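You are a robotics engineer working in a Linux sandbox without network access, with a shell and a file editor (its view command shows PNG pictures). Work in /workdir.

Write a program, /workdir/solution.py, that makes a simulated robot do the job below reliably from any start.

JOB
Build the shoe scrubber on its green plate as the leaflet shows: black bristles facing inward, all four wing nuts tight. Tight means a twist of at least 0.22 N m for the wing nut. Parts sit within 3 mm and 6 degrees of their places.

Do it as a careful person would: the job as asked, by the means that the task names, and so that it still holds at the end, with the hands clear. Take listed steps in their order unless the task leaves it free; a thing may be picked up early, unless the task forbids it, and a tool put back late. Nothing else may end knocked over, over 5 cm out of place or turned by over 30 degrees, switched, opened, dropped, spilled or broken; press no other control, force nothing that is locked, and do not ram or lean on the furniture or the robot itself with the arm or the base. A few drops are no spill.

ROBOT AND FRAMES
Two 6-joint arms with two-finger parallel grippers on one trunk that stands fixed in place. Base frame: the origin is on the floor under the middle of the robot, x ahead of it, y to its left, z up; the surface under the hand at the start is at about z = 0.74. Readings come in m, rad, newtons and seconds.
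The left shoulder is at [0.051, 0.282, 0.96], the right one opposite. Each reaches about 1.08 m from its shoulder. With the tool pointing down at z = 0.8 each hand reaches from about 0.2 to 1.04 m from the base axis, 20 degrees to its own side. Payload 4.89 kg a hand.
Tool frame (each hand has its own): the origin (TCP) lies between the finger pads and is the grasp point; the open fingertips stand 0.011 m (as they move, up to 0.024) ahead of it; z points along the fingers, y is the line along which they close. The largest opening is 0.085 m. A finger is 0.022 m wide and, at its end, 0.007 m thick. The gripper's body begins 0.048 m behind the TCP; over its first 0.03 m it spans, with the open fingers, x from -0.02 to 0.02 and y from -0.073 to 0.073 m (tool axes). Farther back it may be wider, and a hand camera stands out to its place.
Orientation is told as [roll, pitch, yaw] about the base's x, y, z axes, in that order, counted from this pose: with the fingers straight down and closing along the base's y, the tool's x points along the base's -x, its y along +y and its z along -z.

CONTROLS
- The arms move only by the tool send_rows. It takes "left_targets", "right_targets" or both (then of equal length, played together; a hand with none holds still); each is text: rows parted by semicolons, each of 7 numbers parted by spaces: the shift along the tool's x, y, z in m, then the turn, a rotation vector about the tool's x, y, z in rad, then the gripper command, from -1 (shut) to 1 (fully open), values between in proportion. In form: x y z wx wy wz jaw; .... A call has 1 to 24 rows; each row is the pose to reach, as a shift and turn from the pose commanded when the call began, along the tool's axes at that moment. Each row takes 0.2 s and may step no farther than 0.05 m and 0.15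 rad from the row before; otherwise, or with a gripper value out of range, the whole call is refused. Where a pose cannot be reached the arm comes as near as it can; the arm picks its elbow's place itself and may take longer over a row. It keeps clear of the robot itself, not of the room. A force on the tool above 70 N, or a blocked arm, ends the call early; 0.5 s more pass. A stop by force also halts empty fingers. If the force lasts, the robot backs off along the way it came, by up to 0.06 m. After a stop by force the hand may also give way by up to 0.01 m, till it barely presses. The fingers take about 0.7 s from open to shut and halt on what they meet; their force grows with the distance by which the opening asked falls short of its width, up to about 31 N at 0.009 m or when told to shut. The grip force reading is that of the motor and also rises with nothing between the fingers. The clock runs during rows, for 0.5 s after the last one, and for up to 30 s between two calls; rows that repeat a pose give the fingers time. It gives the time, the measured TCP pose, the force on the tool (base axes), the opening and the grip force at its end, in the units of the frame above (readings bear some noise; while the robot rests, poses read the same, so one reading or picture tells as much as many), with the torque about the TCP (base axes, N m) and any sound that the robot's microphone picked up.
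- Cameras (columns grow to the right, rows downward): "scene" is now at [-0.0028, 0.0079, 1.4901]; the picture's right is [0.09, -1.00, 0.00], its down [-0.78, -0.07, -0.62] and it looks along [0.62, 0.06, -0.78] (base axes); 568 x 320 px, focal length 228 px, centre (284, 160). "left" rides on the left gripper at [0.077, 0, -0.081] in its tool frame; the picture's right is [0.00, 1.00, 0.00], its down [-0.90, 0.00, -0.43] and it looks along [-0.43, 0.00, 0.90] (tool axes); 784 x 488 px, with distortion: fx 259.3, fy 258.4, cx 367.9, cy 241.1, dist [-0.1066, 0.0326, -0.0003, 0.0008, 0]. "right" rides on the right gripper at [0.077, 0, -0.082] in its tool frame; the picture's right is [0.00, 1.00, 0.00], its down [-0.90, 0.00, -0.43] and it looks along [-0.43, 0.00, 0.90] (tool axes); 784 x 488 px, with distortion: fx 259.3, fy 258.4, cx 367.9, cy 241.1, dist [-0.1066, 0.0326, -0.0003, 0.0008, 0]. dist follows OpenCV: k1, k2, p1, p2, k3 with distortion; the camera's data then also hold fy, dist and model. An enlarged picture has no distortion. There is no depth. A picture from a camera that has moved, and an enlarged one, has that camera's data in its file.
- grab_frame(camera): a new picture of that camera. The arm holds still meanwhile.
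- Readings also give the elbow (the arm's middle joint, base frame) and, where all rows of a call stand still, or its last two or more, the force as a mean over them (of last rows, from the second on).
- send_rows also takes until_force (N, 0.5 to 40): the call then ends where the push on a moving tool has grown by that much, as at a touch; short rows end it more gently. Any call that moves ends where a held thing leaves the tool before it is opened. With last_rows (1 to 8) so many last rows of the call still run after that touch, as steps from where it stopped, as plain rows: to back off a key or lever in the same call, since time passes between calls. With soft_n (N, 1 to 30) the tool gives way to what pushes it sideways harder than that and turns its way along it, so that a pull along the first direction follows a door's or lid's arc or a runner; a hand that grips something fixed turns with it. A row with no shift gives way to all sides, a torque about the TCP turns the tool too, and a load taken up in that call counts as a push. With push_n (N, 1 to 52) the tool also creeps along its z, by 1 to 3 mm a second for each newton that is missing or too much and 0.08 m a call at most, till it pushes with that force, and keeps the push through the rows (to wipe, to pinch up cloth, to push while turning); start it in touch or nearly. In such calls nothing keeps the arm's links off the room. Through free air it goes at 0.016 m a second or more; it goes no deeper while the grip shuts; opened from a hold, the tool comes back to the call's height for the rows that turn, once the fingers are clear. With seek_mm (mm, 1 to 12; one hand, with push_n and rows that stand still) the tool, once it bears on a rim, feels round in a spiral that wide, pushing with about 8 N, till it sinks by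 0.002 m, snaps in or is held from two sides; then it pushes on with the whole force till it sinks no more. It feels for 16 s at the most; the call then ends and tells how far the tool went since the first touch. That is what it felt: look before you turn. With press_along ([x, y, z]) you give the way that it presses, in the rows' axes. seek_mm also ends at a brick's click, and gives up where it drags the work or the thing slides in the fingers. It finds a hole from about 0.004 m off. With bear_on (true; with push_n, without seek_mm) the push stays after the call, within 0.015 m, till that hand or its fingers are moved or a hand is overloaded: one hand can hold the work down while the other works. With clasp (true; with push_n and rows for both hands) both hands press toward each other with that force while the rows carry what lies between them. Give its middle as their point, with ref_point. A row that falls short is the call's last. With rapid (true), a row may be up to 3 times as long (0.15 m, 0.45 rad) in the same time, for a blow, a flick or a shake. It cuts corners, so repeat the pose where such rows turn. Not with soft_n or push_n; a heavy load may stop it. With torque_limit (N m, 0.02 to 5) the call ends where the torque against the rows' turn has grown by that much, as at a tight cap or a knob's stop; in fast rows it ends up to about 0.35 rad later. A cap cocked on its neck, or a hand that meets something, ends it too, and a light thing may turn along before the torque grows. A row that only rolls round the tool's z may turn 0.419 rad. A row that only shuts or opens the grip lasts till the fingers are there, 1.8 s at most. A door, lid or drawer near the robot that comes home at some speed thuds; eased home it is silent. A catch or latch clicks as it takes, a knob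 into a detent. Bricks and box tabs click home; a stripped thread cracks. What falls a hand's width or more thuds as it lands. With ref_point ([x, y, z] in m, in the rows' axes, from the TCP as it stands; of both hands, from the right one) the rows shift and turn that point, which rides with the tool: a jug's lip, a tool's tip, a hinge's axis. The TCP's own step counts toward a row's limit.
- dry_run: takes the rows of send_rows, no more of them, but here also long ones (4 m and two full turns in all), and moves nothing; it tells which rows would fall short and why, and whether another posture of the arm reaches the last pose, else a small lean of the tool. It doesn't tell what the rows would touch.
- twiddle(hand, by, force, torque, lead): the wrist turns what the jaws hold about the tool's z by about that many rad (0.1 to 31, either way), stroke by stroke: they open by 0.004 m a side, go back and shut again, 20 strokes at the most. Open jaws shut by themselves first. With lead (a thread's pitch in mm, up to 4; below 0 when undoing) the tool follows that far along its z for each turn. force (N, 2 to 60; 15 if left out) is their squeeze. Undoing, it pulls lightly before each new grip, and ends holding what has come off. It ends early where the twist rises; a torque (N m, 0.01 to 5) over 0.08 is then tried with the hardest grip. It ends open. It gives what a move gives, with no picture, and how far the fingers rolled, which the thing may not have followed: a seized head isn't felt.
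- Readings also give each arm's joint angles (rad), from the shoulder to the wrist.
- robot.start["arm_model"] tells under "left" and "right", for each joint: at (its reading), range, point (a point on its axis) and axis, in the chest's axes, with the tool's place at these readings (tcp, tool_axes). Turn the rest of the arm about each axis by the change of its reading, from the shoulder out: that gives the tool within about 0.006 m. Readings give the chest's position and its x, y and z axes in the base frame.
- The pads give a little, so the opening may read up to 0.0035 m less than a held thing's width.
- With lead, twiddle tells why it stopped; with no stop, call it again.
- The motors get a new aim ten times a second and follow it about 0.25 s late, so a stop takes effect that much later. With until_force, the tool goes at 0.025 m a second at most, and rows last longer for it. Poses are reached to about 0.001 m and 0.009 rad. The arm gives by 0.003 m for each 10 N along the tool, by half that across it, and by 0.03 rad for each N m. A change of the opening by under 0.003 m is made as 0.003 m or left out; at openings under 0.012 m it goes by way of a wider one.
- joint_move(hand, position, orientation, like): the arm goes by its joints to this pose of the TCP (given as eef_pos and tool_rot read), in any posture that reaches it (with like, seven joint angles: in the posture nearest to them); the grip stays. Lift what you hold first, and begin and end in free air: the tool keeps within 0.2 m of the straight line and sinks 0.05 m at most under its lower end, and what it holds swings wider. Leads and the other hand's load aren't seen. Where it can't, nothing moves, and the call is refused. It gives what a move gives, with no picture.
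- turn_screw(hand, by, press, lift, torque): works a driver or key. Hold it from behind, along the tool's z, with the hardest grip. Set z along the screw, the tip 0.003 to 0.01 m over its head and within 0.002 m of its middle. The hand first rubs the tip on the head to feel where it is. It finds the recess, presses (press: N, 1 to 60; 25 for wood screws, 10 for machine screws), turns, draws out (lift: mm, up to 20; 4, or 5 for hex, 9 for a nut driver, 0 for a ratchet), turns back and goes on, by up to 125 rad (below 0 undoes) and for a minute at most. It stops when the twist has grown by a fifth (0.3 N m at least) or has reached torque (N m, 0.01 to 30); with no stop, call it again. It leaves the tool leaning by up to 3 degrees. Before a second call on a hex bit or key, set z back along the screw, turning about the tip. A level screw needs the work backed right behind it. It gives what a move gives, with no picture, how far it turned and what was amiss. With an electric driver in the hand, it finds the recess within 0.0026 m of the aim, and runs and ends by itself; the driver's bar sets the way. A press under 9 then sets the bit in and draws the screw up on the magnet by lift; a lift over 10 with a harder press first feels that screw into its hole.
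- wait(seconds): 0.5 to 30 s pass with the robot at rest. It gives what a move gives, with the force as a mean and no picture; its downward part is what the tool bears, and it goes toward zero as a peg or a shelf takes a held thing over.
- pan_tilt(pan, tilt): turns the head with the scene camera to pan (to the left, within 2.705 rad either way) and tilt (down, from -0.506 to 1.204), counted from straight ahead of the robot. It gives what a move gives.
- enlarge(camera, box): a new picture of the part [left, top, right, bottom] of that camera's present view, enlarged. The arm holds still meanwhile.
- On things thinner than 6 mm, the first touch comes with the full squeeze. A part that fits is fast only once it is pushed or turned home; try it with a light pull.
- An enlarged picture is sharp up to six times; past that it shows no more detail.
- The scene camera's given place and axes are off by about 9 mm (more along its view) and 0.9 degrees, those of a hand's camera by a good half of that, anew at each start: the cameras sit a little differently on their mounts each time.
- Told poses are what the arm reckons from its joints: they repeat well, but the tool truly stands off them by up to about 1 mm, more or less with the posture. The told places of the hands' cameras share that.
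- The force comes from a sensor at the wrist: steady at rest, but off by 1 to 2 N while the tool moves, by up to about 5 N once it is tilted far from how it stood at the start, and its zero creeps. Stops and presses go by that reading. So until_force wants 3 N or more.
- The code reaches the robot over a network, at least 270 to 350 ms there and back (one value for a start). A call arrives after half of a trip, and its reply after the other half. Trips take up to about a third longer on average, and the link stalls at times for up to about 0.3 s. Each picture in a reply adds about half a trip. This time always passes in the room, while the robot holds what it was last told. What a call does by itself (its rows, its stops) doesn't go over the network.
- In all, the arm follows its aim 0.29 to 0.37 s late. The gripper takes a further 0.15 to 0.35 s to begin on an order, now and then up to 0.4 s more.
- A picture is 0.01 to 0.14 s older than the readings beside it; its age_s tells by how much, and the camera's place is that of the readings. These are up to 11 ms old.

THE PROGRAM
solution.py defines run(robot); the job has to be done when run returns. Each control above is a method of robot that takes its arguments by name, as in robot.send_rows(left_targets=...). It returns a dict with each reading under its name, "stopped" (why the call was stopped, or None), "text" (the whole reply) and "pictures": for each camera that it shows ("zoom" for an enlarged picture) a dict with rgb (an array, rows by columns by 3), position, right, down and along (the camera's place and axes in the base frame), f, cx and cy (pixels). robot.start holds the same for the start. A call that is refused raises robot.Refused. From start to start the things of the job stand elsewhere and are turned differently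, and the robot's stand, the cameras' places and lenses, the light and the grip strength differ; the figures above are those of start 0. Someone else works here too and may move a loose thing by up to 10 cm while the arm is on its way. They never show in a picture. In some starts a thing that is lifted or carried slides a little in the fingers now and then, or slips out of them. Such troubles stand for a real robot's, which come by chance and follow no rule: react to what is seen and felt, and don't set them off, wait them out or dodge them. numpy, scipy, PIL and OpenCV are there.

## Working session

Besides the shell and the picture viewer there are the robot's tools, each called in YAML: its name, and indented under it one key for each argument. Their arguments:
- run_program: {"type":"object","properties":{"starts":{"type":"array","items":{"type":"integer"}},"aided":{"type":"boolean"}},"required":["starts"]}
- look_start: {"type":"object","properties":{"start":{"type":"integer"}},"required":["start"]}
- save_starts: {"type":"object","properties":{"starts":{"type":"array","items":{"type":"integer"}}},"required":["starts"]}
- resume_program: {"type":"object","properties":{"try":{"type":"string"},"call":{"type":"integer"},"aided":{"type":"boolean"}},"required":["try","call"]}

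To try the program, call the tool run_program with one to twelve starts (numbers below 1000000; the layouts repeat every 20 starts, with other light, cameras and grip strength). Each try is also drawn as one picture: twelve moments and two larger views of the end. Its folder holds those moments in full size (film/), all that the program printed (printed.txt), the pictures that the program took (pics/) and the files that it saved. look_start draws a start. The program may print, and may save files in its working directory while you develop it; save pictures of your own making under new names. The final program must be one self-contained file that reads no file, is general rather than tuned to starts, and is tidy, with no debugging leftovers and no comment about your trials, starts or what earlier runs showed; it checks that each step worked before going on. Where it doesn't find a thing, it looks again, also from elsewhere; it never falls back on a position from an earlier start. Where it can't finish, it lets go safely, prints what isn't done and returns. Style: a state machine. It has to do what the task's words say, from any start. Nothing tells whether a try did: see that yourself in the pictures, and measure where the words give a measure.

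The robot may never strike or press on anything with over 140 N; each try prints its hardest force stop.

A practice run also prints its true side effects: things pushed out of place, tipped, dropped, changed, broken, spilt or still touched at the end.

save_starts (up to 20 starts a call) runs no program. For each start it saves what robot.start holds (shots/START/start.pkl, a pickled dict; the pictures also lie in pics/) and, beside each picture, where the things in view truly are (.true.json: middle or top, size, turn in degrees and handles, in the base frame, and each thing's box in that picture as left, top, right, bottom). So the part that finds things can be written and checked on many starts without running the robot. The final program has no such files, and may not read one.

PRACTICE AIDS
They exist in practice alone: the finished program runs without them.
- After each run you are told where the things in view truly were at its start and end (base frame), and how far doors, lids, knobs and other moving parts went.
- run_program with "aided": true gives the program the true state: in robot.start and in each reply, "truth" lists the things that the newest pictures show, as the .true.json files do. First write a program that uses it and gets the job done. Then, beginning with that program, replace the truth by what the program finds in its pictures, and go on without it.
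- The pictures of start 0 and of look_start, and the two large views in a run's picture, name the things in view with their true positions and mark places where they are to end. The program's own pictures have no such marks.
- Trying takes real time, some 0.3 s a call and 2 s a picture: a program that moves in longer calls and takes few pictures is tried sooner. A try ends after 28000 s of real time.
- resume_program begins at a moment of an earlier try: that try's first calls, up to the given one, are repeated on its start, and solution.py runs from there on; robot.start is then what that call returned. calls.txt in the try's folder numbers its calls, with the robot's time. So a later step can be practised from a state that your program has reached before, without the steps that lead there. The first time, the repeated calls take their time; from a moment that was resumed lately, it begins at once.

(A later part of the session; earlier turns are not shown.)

```bash
cd /workdir && ls dev runs && cat dev/p1_shapes.py
```

```text
dev:
base0.py
cal1.py
cal_left.npy
cal_right.npy
data.py
mont.py
off.py
p1_shapes.py
p2_vision.py
p2b_find.py
p3_arm.py
p4_plan.py
rect.py
t1.py
t2.py
t3.py
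t4.py
t5.py
t6.py
t7.py
t8.py
t9.py
topview.py
x_survey.py
x_wall.py

runs:
001_start0
003_start0
004_start0
005_start0
006_start0
007_start0
008_start0
008_start7
009_start1
009_start10
009_start12
009_start2
009_start3
009_start4
009_start5
009_start6
009_start9
010_start6
011_start5
"""Builds the shoe scrubber: red brushes, scraper bars, sleeves, side brushes, wing nuts.

Poses are 4 x 4 matrices in the base frame, lengths are metres (shapes are drawn in mm).
"""
from functools import cached_property, lru_cache

import cv2
import numpy as np
from scipy.optimize import least_squares
from scipy.spatial.transform import Rotation

MM = 0.001
PI = np.pi
X, Y, Z = np.eye(3)
TABLE = 0.74


class Trouble(Exception):
    """A step did not go as planned; the state machine decides what to do about it."""


# ---------------------------------------------------------------- poses

def frame(rotation=np.eye(3), place=(0, 0, 0)):
    pose = np.eye(4)
    pose[:3, :3], pose[:3, 3] = rotation, place
    return pose


def shift(*place):
    return frame(place=np.ravel(place))


def turn(vector):
    return frame(Rotation.from_rotvec(vector).as_matrix())


def apply(pose, points):
    return np.asarray(points) @ pose[:3, :3].T + pose[:3, 3]


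def inverse(pose):
    return frame(pose[:3, :3].T, -pose[:3, :3].T @ pose[:3, 3])


def twist(pose):
    """Shift and rotation vector of a pose, as six numbers."""
    return np.r_[pose[:3, 3], Rotation.from_matrix(pose[:3, :3]).as_rotvec()]


def untwist(six):
    return shift(six[:3]) @ turn(six[3:])


def gap(a, b):
    """Distance and angle between two poses."""
    six = twist(inverse(a) @ b)
    return np.linalg.norm(six[:3]), np.linalg.norm(six[3:])


def about(point, vector):
    """A turn about an axis through the point."""
    return shift(point) @ turn(vector) @ shift(-np.asarray(point))


def unit(v):
    return v / np.maximum(np.linalg.norm(v, axis=-1, keepdims=True), 1e-12)


def grid(*axes):
    return np.stack(np.meshgrid(*axes, indexing='ij'), -1).reshape(-1, len(axes))


DOWN = frame(np.diag([-1.0, 1.0, -1.0]))


# ---------------------------------------------------------------- shapes

class Prism:
    """A convex outline (mm, anticlockwise) drawn out from z0 to z1."""

    def __init__(self, outline, z0, z1, colour=None, pose=np.eye(4), smooth=False, sharpness=1.0):
        self.outline = np.array(outline, float) * MM
        self.z0, self.z1, self.pose = z0 * MM, z1 * MM, pose
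        self.colour, self.smooth, self.sharpness = colour, smooth, sharpness
        count = len(self.outline)
        low, high = (np.c_[self.outline, np.full(count, z)] for z in (self.z0, self.z1))
        self.low, self.high = apply(pose, low), apply(pose, high)
        sides = np.cross(unit(np.roll(low, -1, 0) - low), Z)
        self.normals = np.vstack([sides, -Z, Z]) @ pose[:3, :3].T
        self.offsets = np.sum(self.normals * np.vstack([self.low, self.low[0], self.high[0]]), 1)

    def edges(self, step):
        """Rows of point, tangent, both faces' normals, smooth flag and weight."""
        rows, count = [], len(self.outline)
        for i in range(count):
            j = (i + 1) % count
            for a, b, face, smooth in ((self.low[i], self.low[j], count, False),
                                       (self.high[i], self.high[j], count + 1, False),
                                       (self.low[j], self.high[j], j, self.smooth)):
                n = max(1, round(np.linalg.norm(b - a) / step))
                for k in range(n):
                    rows.append(np.r_[a + (b - a) * (k + 0.5) / n, unit(b - a), self.normals[i],
                                      self.normals[face], smooth, self.sharpness])
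        return np.array(rows)

    def faces(self, step):
        """Rows of point and normal, spread over the surface."""
        rows, count = [], len(self.outline)

        def spread(a, b):
            n = max(1, round(np.max(np.abs(b - a)) / step))
            return a + np.multiply.outer((np.arange(n) + 0.5) / n, b - a)
        for i in range(count):
            for p in spread(self.outline[i], self.outline[(i + 1) % count]):
                rows += [np.r_[apply(self.pose, np.r_[p, z]), self.normals[i]]
                         for z in spread(self.z0, self.z1)]
        for p in grid(*map(spread, self.outline.min(0), self.outline.max(0))):
            for z, face in ((self.z0, count), (self.z1, count + 1)):
                point = apply(self.pose, np.r_[p, z])
                if np.all(self.normals @ point - self.offsets < 1e-6):
                    rows.append(np.r_[point, self.normals[face]])
        return np.array(rows)

    def span(self, origins, ways, shrink=0.0):
        """Where the lines origin + t * way enter and leave the prism."""
        rate = ways @ self.normals.T
        rate = np.where(np.abs(rate) < 1e-9, 1e-9, rate)
        t = (self.offsets - shrink - origins @ self.normals.T) / rate
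        return np.where(rate < 0, t, -np.inf).max(1), np.where(rate > 0, t, np.inf).min(1)


def box(x0, x1, y0, y1, z0, z1, colour=None, **more):
    return Prism([(x0, y0), (x1, y0), (x1, y1), (x0, y1)], z0, z1, colour, **more)


def rod(x, y, radius, z0, z1, colour=None, sides=24, **more):
    angles = np.arange(sides) * 2 * PI / sides
    radius = radius * 2 / (1 + np.cos(PI / sides))
    outline = np.c_[x + radius * np.cos(angles), y + radius * np.sin(angles)]
    return Prism(outline, z0, z1, colour, smooth=True, **more)


def ring(x, y, z, radius, facing=1, weight=1.0, count=20):
    """Edge rows of a circle (mm) that lies in a face, such as a hole's rim."""
    angles = (np.arange(count) + 0.5) * 2 * PI / count
    out = np.c_[np.cos(angles), np.sin(angles), np.zeros(count)]
    tail = np.tile(np.r_[facing * Z, facing * Z, 0, weight], (count, 1))
    return np.c_[(np.array([x, y, z]) + radius * out) * MM, np.cross(Z, out), tail]


class Shape:
    """A rigid thing made of prisms, with sample points on its edges and faces."""

    def __init__(self, prisms, rings=(), step=4 * MM):
        self.prisms = prisms
        self.corners = np.vstack([np.vstack([p.low, p.high]) for p in prisms])
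        self.middle = (self.corners.min(0) + self.corners.max(0)) / 2
        self.radius = np.linalg.norm(self.corners - self.middle, axis=1).max()
        edges = np.vstack([p.edges(step) for p in prisms])
        a, b, c = (self.contains(edges[:, :3] + 0.1 * MM * (i * edges[:, 6:9] + j * edges[:, 9:12]))
                   for i, j in ((1, 1), (1, -1), (-1, 1)))
        self.edges = np.vstack([edges[(a == (b | c)) & ~(b & c) | (edges[:, 12] > 0)], *rings])
        faces = [p.faces(1.5 * step) for p in prisms]
        self.faces = np.vstack(faces)
        self.colours = np.concatenate([[p.colour] * len(f) for p, f in zip(prisms, faces)])

    def contains(self, points, margin=0.0):
        return np.any([np.all(points @ p.normals.T - p.offsets < margin, 1) for p in self.prisms], 0)

    def hides(self, points, eye):
        """Which points this shape hides from the eye (all in the shape's frame)."""
        hidden = np.zeros(len(points), bool)
        ways = unit(eye - points)
        near = np.linalg.norm(np.cross(self.middle - points, ways), axis=1) < self.radius
        if near.any():
            points, ways = points[near], ways[near]
            reach = np.linalg.norm(eye - points, axis=1)
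            for prism in self.prisms:
                enter, leave = prism.span(points, ways, 0.15 * MM)
                hidden[near] |= (enter < leave) & (leave > 0) & (enter < reach)
        return hidden


UPRIGHT = turn(X * PI / 2)      # makes a prism's outline stand in the x-z plane
ACROSS = frame(np.array([Y, Z, X]).T)      # the same for the y-z plane
STUDS = [(x, y) for x in (-93, 93) for y in (-83, 83)]
PINS = [(x, y) for x in (0, -50, 50) for y in (-83, 83)]
PLATE_TOP, PIN_TOP, COLLAR_TOP, STUD_TOP = 10, 17, 18, 98
WING = [(6.3, 3.0), (11.5, 4.5), (19.2, 12.3), (19.2, 18.5), (17, 21.4), (11.5, 20.7), (6.3, 11.5)]


def plate_outline():
    arc = np.linspace(0, PI / 2, 5)
    return [(sx * 110 + 10 * np.cos(a + k * PI / 2), sy * 98 + 10 * np.sin(a + k * PI / 2))
            for k, (sx, sy) in enumerate(((1, 1), (-1, 1), (-1, -1), (1, -1))) for a in arc]


SHAPES = {
    'plate': Shape(
        [Prism(plate_outline(), 0, PLATE_TOP, 'green', smooth=True, sharpness=0.3)]
        + [rod(x, y, 11, PLATE_TOP, COLLAR_TOP, 'green', 16, sharpness=0.3) for x, y in STUDS]
        + [rod(x, y, 4, COLLAR_TOP, STUD_TOP - 2.5, 'steel', 16, sharpness=0.6) for x, y in STUDS]
        + [rod(x, y, 4, PLATE_TOP, PIN_TOP - 2, 'steel', 12, sharpness=0.1) for x, y in PINS],
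        [ring(x, y, STUD_TOP, 3) for x, y in STUDS] + [ring(x, y, PIN_TOP, 2.8) for x, y in PINS],
        step=8 * MM),
    'tray': Shape(
        [box(-140, 140, -125, 125, 0, 9, 'board')]
        + [rod(-110, y, 3.5, 9, 21, 'board', 8, sharpness=0.1) for y in (-93, -31, 31, 93)], step=8 * MM),
    'red brush': Shape(
        [box(-71, 71, -16, 16, 0, 20, 'wood', sharpness=0.6), box(-96, -71, -16, 16, 0, 7, 'wood'),
         box(71, 96, -16, 16, 0, 7, 'wood'), box(-66, 66, -13, 13, 20, 40, 'red', sharpness=0.05)],
        [ring(x, 0, z, 4.5, facing) for x in (-83, 83) for z, facing in ((7, 1), (0, -1))]),
    'scraper bar': Shape(
        [box(-106, 106, -10, 10, 0, 4, 'steel'), box(-45, 45, -2, 2, 4, 34, 'steel')],
        [ring(x, 0, z, 4.6, facing) for x in (-93, 93) for z, facing in ((4, 1), (0, -1))]),
    'sleeve': Shape(
        [rod(0, 0, 9.4, 0, 30, 'black', 32)],
        [ring(0, 0, z, 4.6, facing, 0.7) for z, facing in ((30, 1), (0, -1))], step=2 * MM),
    'side brush': Shape(
        [box(-100, 100, -13, 13, 0, 30, 'wood'), box(-65, 65, 13, 40, 4, 26, 'black', sharpness=0.05)],
        [ring(x, 0, z, 4.6, facing) for x in (-83, 83) for z, facing in ((30, 1), (0, -1))]),
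    'wing nut': Shape(
        [rod(0, 0, 7.7, 0, 11.5, 'brass', 32)]
        + [Prism(WING, -1.7, 1.7, 'brass', turn(Z * a) @ UPRIGHT) for a in (0, PI)],
        [ring(0, 0, z, 4.6, facing, 0.5) for z, facing in ((11.5, 1), (0, -1))], step=1.5 * MM),
}


def fingertip(width):
    """How far the fingertips stand ahead of the TCP at this opening."""
    return np.sqrt(0.0575 ** 2 - (width / 2 - 0.0055) ** 2) - 0.033


@lru_cache(maxsize=None)
def gripper(opening):
    """Prisms of the fingers and of the rest of the hand at this opening (whole mm)."""
    half, tip = opening / 2, fingertip(opening * MM) / MM
    pad = [(-11, tip - 37.5), (11, tip - 37.5), (11, tip - 3), (8, tip), (-8, tip), (-11, tip - 3)]
    elbow = (66 + half / 10, -60 - 0.7 * half)
    link = [(half, tip - 39), (min(half, 10), -75), (elbow[0], elbow[1] - 8), elbow,
            (half + 33, tip - 43), (half + 14, tip - 37)]
    link = cv2.convexHull(np.float32(link))[:, 0]
    fingers, hand = [], []
    for side in (np.eye(4), turn(Z * PI)):
        fingers.append(Prism(pad, -half - 7, -half, pose=side @ UPRIGHT))
        fingers.append(box(-7, 7, half + 7, half + 14, tip - 38, tip - 6, pose=side))
        hand.append(Prism(link, -17, 17, pose=side @ ACROSS))
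    camera = [(65, -93), (75, -115), (100, -103), (90, -81)]
    hand += [box(-20, 20, -36, 36, -100, -47), rod(0, 0, 39, -200, -99, sides=12),
             box(-54, -30, -15, 15, -119, -81), Prism(camera, -14, 14, pose=UPRIGHT)]
    return fingers, hand


@lru_cache(maxsize=None)
def gripper_outline(opening):
    """The part of the hand that stands in its own camera's picture."""
    fingers, hand = gripper(opening)
    return Shape(fingers + hand[:3], step=0.1)
```

```bash
cd /workdir && cat dev/p2_vision.py
```

```text
# ---------------------------------------------------------------- pictures

# Bounds of log(red / green), log(blue / green) and log(green), each counted from the table's.
COLOURS = {
    'brass': ((0.05, 0.55), (-3.0, -0.6), (-2.0, 1.0)),
    'wood': ((0.24, 0.48), (-0.6, -0.28), (-1.7, 0.5)),
    'red': ((0.3, 1.5), (-0.45, 0.1), (-3.5, -0.7)),
    'black': ((-0.11, 0.2), (-0.24, 0.15), (-3.5, -0.6)),
    'board': ((0.1, 0.24), (-0.38, -0.13), (-0.9, 0.7)),
    'green': ((-1.0, -0.12), (-0.5, -0.1), (-1.6, 0.3)),
    'steel': ((-0.3, 0.16), (-0.23, 0.08), (-1.1, 1.0)),
    'paper': ((0.035, 0.17), (-0.17, 0.0), (0.1, 1.2)),
    'table': ((-0.06, 0.035), (-0.035, 0.06), (-0.9, 0.5)),
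}


def told_pose(picture):
    u, _, v = np.linalg.svd(np.array([picture['right'], picture['down'], picture['along']]).T)
    return frame(u @ v, picture['position'])


class Camera:
    """A camera with what calibration finds: fix mends its mount, bias the frame that its place is told in."""

    def __init__(self, robot, name):
        self.robot, self.name = robot, name
        self.lens = robot.start['pictures'][name]
        self.fix, self.bias = np.eye(4), np.eye(4)
        self.table_colour = None

    def pixels(self, pose, points):
        """Where points lie in the camera's plain, distorted picture."""
        local = apply(inverse(pose), points)
        flat = local[:, :2] / np.maximum(local[:, 2:], 0.02)
        squared = np.minimum(np.sum(flat ** 2, 1, keepdims=True), 4)
        k1, k2 = self.lens.get('dist', (0, 0))[:2]
        flat = flat * (1 + k1 * squared + k2 * squared ** 2)
        return flat * (self.lens['f'], self.lens.get('fy', self.lens['f'])) + (self.lens['cx'], self.lens['cy'])

    def enlarge(self, pose, points, margin):
        size = np.array(self.lens['rgb'].shape[1::-1], float)
        padded = (np.reshape(points, (-1, 1, 3)) + margin * np.vstack([np.eye(3), -np.eye(3)])).reshape(-1, 3)
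        pixels = np.clip(self.pixels(pose @ self.fix, padded), 0, size)
        low, high = pixels.min(0), pixels.max(0)
        half = size / 2 * max(np.max((high - low) / size), 1 / 6)
        middle = np.clip((low + high) / 2, half, size - half)
        area = [int(round(v)) for v in (*(middle - half), *(middle + half))]
        return Shot(self.robot.enlarge(camera=self.name, box=area)['pictures']['zoom'], self)

    def learn_table(self, shot, plate):
        """Takes the table's colour from the bare stretch in front of the plate."""
        pixels = shot.project(plate[:3, 3] + grid(np.linspace(-0.27, -0.16, 20), np.linspace(-0.12, 0.12, 30), [0]))
        if shot.holds(pixels).sum() < 50:
            raise Trouble('the table in front of the plate is out of view')
        self.table_colour = np.median(sample(shot.rgb, pixels[None, shot.holds(pixels)])[0], 0)


class Shot:
    """An undistorted picture with the pose of its camera."""

    def __init__(self, picture, camera):
        self.rgb = np.float32(picture['rgb'])
        self.size = np.array(self.rgb.shape[1::-1])
        self.camera, self.told = camera, told_pose(picture)
        self.f, self.centre = picture['f'], np.array([picture['cx'], picture['cy']]) - 0.5
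        self.screens = []

    @property
    def pose(self):
        return self.camera.bias @ self.told @ self.camera.fix

    def project(self, points):
        pose = self.pose
        local = (points - pose[:3, 3]) @ pose[:3, :3]
        return self.f * local[..., :2] / np.maximum(local[..., 2:], 1e-3) + self.centre

    def on_level(self, pixels, z):
        """The points at height z that these pixels show."""
        pose = self.pose
        rays = np.c_[(pixels - self.centre) / self.f, np.ones(len(pixels))] @ pose[:3, :3].T
        return pose[:3, 3] + rays * ((z - pose[2, 3]) / np.minimum(rays[:, 2:], -1e-3))

    def pixel_size(self, point):
        return np.linalg.norm(point - self.told[:3, 3], axis=-1) / self.f

    @property
    def table_pixel(self):
        return (self.told[2, 3] - TABLE) / self.f

    @cached_property
    def tones(self):
        return np.log(cv2.GaussianBlur(self.rgb, (0, 0), 0.8) + 20)

    @cached_property
    def grain(self):
        """The least step in tone that counts as an edge."""
        steps = np.linalg.norm(self.tones[::3, 2:] - self.tones[::3, :-2], axis=2)
        return max(0.04, 3.5 * np.median(steps))

    @cached_property
    def masks(self):
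        """For each material, where the picture has its colour."""
        red, green, blue = np.log((cv2.GaussianBlur(self.rgb, (0, 0), 1.0) + 8)
                                  / (self.camera.table_colour + 8)).transpose(2, 0, 1)
        hues = np.dstack([red - green, blue - green, green])
        table = cv2.inRange(hues, *np.transpose(COLOURS['table'])) > 0
        if table.mean() > 0.05:
            hues[..., 2] -= np.percentile(green[table], 70)
        masks = {name: cv2.inRange(hues, *np.transpose(bounds)) // 255 for name, bounds in COLOURS.items()}
        near_brass = cv2.distanceTransform(1 - masks['brass'], cv2.DIST_L2, 3) < 0.01 / self.table_pixel
        masks['brass'] |= near_brass & ((self.rgb[..., :2].min(2) > 238) | (hues[..., 1] < -0.5))
        return masks

    @cached_property
    def ridges(self):
        """For eight directions, how near each pixel is to an edge that faces that way."""
        dx, dy = (np.int16(250 * cv2.Sobel(self.tones, cv2.CV_32F, *order)) for order in ((1, 0), (0, 1)))
        edges = cv2.Canny(dx, dy, 350 * self.grain, 700 * self.grain, L2gradient=True) > 0
        dx, dy = np.float32(dx), np.float32(dy)
        facing = np.arctan2(np.sum(2 * dx * dy, 2), np.sum(dx ** 2 - dy ** 2, 2))
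        slack = max(2.0, 1.2 * MM / self.table_pixel)
        away = [cv2.distanceTransform(np.uint8(~edges | (np.cos(facing - k * PI / 4) < 0.75)), cv2.DIST_L2, 3)
                for k in range(8)]
        return np.exp(-np.square(np.minimum(away, 50) / slack))

    def holds(self, pixels, border=3):
        return np.all((pixels >= border) & (pixels < self.size - 1 - border), -1)

    def sees(self, points, screens=()):
        """Which points are in the picture and not behind the hand or the given things."""
        seen = self.holds(self.project(points))
        for shape, pose in (*self.screens, *screens):
            back = inverse(pose)
            seen[seen] = ~shape.hides(apply(back, points[seen]), apply(back, self.pose[:3, 3]))
        return seen


def sample(image, pixels):
    pixels = np.float32(pixels)
    return cv2.remap(image, pixels[..., 0], pixels[..., 1], cv2.INTER_LINEAR, borderMode=cv2.BORDER_REPLICATE)


def green_patch(shot, z):
    """Middle, sides and turn of the largest green area, taken to lie at height z."""
    red, green, blue = cv2.GaussianBlur(shot.rgb, (0, 0), 1.5).transpose(2, 0, 1) + 4
    mask = np.uint8((green > 1.25 * red) & (green > 1.08 * blue))
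    outlines = cv2.findContours(cv2.morphologyEx(mask, cv2.MORPH_OPEN, np.ones((3, 3))),
                                cv2.RETR_EXTERNAL, cv2.CHAIN_APPROX_NONE)[0]
    if not outlines:
        return None
    points = shot.on_level(max(outlines, key=cv2.contourArea)[:, 0], z)
    middle, sides, angle = cv2.minAreaRect(np.float32(points[:, :2]))
    return np.array(middle), np.array(sides), np.radians(angle)


def disc_response(shot, centre, radius, reach, step):
    """How much like a bright level disc the places round the centre look."""
    count = round((reach + 2 * radius) / step)
    axis = np.arange(-count, count + 1) * step
    points = centre + np.stack([*np.meshgrid(axis, axis), np.zeros((len(axis),) * 2)], -1)
    patch = sample(shot.rgb[..., 0], shot.project(points))
    inner = axis[np.abs(axis) < 1.7 * radius]
    depth = radius - np.hypot(*np.meshgrid(inner, inner))
    kernel = depth * np.exp(-(depth / max(0.0005, 2 * step)) ** 2)
    kernel = np.where(kernel > 0, kernel / kernel[kernel > 0].sum(), -kernel / kernel[kernel < 0].sum())
    keep = np.abs(axis) <= reach
    return cv2.filter2D(patch, -1, np.float32(kernel))[keep][:, keep], points[keep][:, keep] - centre


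MARKS = np.array([(x, y, PIN_TOP) for x, y in PINS] + [(x, y, STUD_TOP) for x, y in STUDS]) * MM
MARK_RADII = [2.8 * MM] * len(PINS) + [3 * MM] * len(STUDS)


def find_marks(shot, plate, reach):
    """Pixels of the tops of pins and studs, as (index, pixel, contrast)."""
    marks = apply(plate, MARKS)
    seen = np.flatnonzero(shot.sees(marks))
    if reach > 0.003:
        seen = seen[seen < len(PINS)]
        if len(seen) < 4:
            return []
        answers = [disc_response(shot, marks[k], MARK_RADII[k], reach, 0.0005) for k in seen]
        total = sum(cv2.dilate(np.sqrt(np.maximum(r, 0)), np.ones((7, 7))) for r, _ in answers)
        total = cv2.blur(total, (7, 7))
        marks = marks + answers[0][1].reshape(-1, 3)[total.argmax()]
    found = []
    for k in seen:
        response, offsets = disc_response(shot, marks[k], MARK_RADII[k], min(reach, 0.003), 0.0001)
        found.append((k, shot.project(marks[k] + offsets.reshape(-1, 3)[response.argmax()]), response.max()))
    return found


def calibrate(camera, shots, plate):
    """Finds the camera's true place from views of the plate; returns the plate's pose and the misfit."""
    start, six, misfit = plate, twist(camera.fix), np.inf
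    guess = np.zeros(4)

    def plate_at(v):
        return shift(v[:3]) @ start @ turn(v[3] * Z)
    for reach in (0.02, 0.002, 0.001):
        found = [find_marks(shot, plate, reach) for shot in shots]
        if min(map(len, found)) < 4:
            return plate, np.inf

        def residuals(v):
            camera.fix = untwist(v[:6])
            marks, errors = apply(plate_at(v[6:]), MARKS), [v[:3] / 0.05, v[3:6] / 0.1]
            for shot, hits in zip(shots, found):
                points = marks[[k for k, _, _ in hits]]
                scale = np.linalg.norm(points - shot.told[:3, 3], axis=1, keepdims=True) / shot.f / MM
                errors.append(((shot.project(points) - [pixel for _, pixel, _ in hits]) * scale).ravel())
            return np.concatenate(errors)
        result = least_squares(residuals, np.r_[six, guess], loss='soft_l1', f_scale=0.3, x_scale=MM)
        six, guess = result.x[:6], result.x[6:]
        plate, misfit = plate_at(guess), np.percentile(np.abs(residuals(result.x)[6:]), 80) * MM
    return plate, misfit


# ---------------------------------------------------------------- fitting shapes to pictures

def outline(shape, pose, shot, screens=()):
    """The edge points of a shape that a picture shows, their normals in it, weights, and which run lengthwise."""
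    eye, edges = apply(inverse(pose), shot.pose[:3, 3]), shape.edges
    view = unit(eye - edges[:, :3])
    a, b = np.sum(view * edges[:, 6:9], 1), np.sum(view * edges[:, 9:12], 1)
    keep = np.where(edges[:, 12] > 0, a * b < 0, np.maximum(a, b) > 0.03)
    keep[keep] = shot.sees(apply(pose, edges[keep, :3]), screens)
    keep[keep] = ~shape.hides(edges[keep, :3], eye)
    edges, crease = edges[keep], (np.minimum(a, b) > 0)[keep]
    points = apply(pose, edges[:, :3])
    along = shot.project(points + 0.1 * MM * edges[:, 3:6] @ pose[:3, :3].T) - shot.project(points)
    length = np.linalg.norm(along, axis=1) * shot.pixel_size(points) / (0.1 * MM)
    weights = edges[:, 13] * np.minimum(length, 1) * np.where(crease, 0.6, 1)
    return points, unit(along[:, ::-1] * (1, -1)), weights, np.abs(edges[:, 3]) > 0.99


def nearest_edges(shot, points, normals, reach):
    """How far (m) along the normals the likeliest edges lie, and how clear they are (0 to 1)."""
    size = shot.pixel_size(points)
    spread = np.maximum(reach / size, 1.0)[:, None]
    steps = np.linspace(-2.5, 2.5, int(np.clip(10 * np.median(spread), 11, 61)) | 1)
    line = shot.project(points)[:, None] + (spread * steps)[..., None] * normals[:, None]
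    across, beside = normals[:, None], normals[:, None, ::-1] * (1.2, -1.2)
    slope = np.linalg.norm(sum(sample(shot.tones, line + across + k * beside)
                               - sample(shot.tones, line - across + k * beside) for k in (-1, 0, 1)), axis=2) / 3
    left, middle, right = slope[:, :-2], slope[:, 1:-1], slope[:, 2:]
    clear = (middle >= left) * (middle > right) * np.clip(middle / shot.grain - 0.5, 0, None)
    rows = np.arange(len(points))
    best = np.argmax(np.minimum(clear, 12) ** 0.5 * np.exp(-steps[1:-1] ** 2 / 2), 1)
    left, middle, right = left[rows, best], middle[rows, best], right[rows, best]
    fine = np.clip((right - left) / np.maximum(4 * middle - 2 * left - 2 * right, 1e-6), -0.5, 0.5)
    return (steps[best + 1] + fine * (steps[1] - steps[0])) * spread[:, 0] * size, np.minimum(clear[rows, best], 1)


def fit(shape, pose, shots, doubt, axes=None, screens=(), reaches=(2.5, 2, 1.5, 1, 0.7, 0.5, 0.4)):
    """Moves a shape till its edges lie on those in the pictures, which may disagree a little.

    doubt gives the six expected errors of the pose along and about the axes (level ones if left out).
    Returns the pose and the share of the visible edges that the pictures bear out.
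    """
    axes = shift(apply(pose, shape.middle)) if axes is None else axes
    local, back, share = inverse(axes) @ pose, inverse(axes), 0.0
    slack = [0.002 * np.linalg.norm(axes[:3, 3] - shot.told[:3, 3]) * (len(shots) > 1) + 1e-6 for shot in shots]
    prior = np.diag(1 / np.square(np.r_[doubt, np.repeat(slack, 3)]))
    state = np.zeros(len(prior))
    for reach in np.array(reaches) * MM:
        normal, pull, met, shown = prior.copy(), -prior @ state, np.zeros(2), np.zeros(2)
        for k, shot in enumerate(shots):
            own = np.r_[0:6, 6 + 3 * k:9 + 3 * k]
            points, normals, weights, lengthwise = outline(shape, shift(state[own[6:]]) @ pose, shot, screens)
            if len(points) < 5:
                continue
            errors, clear = nearest_edges(shot, points, normals, reach)
            ways, rays, along = normals @ shot.pose[:3, :2].T, points - shot.pose[:3, 3], shot.pose[:3, 2]
            ways = unit(ways - np.outer(np.sum(ways * rays, 1) / (rays @ along), along))
            turned = ways @ axes[:3, :3]
            rates = np.c_[turned, np.cross(apply(back, points) - state[:3], turned), ways]
            noise = np.maximum(reach, 0.8 * shot.pixel_size(points))
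            trust = weights * clear / (1 + (errors / noise) ** 2) ** 2 / noise ** 2 / 4
            normal[np.ix_(own, own)] += rates.T @ (rates * trust[:, None])
            pull[own] += rates.T @ (errors * trust)
            met += np.bincount(lengthwise, weights * clear * (np.abs(errors) < 1.8 * noise), 2)
            shown += np.bincount(lengthwise, weights, 2)
        state += np.linalg.solve(normal, pull)
        pose = axes @ untwist(state[:6]) @ local
        share = min(met.sum() / (shown.sum() + 1), met[0] / (shown[0] + 1) + 0.1)
    return pose, share


def surface(shape, pose, shot, screens=()):
    """The points of a shape's faces that a picture shows, with their materials."""
    eye, faces = apply(inverse(pose), shot.pose[:3, 3]), shape.faces
    keep = np.sum(unit(eye - faces[:, :3]) * faces[:, 3:], 1) > 0.3
    keep[keep] = ~shape.hides(faces[keep, :3], eye)
    keep[keep] = shot.sees(apply(pose, faces[keep, :3]), screens)
    return apply(pose, faces[keep, :3]), shape.colours[keep]


def look_up(shot, image, points, *layer):
    """The image's values where the points appear; nothing outside the picture."""
    pixels = shot.project(points)
    columns, rows = np.moveaxis(np.clip(pixels + 0.5, 0, shot.size - 1).astype(int), -1, 0)
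    return image[(*layer, rows, columns)] * shot.holds(pixels, 0)


def likeness(shape, pose, shots, screens=()):
    """The share of a shape's visible surface that has the right colour, and the number of points tried."""
    right = tried = 0
    for shot in shots:
        points, colours = surface(shape, pose, shot, screens)
        right += sum(look_up(shot, shot.masks[name], points[colours == name]).sum() for name in set(colours))
        tried += len(points)
    return right / max(tried, 1), tried


def search(shape, poses, shifts, shot, count):
    """The best few of the poses, each at its best shift, by edges and colours in one picture."""
    found = []
    for pose in poses:
        points, normals, weights, _ = outline(shape, pose, shot)
        faces, colours = surface(shape, pose, shot)
        if weights.sum() < 10 or len(faces) < 5:
            continue
        some = np.searchsorted(np.cumsum(weights), (np.arange(110) + 0.5) / 110 * weights.sum())
        facing = np.round(np.arctan2(normals[some, 1], normals[some, 0]) * 8 / PI).astype(int) % 8
        score = look_up(shot, shot.ridges, points[some] + shifts[:, None], facing).mean(1)
        faces, colours = faces[::len(faces) // 50 + 1], colours[::len(faces) // 50 + 1]
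        tint = sum(look_up(shot, shot.masks[name], faces[colours == name] + shifts[:, None]).sum(1)
                   for name in set(colours)) / len(faces)
        score *= tint
        found.append((score.max(), shift(shifts[score.argmax()]) @ pose))
    return sorted(found, key=lambda pair: -pair[0])[:count]
```

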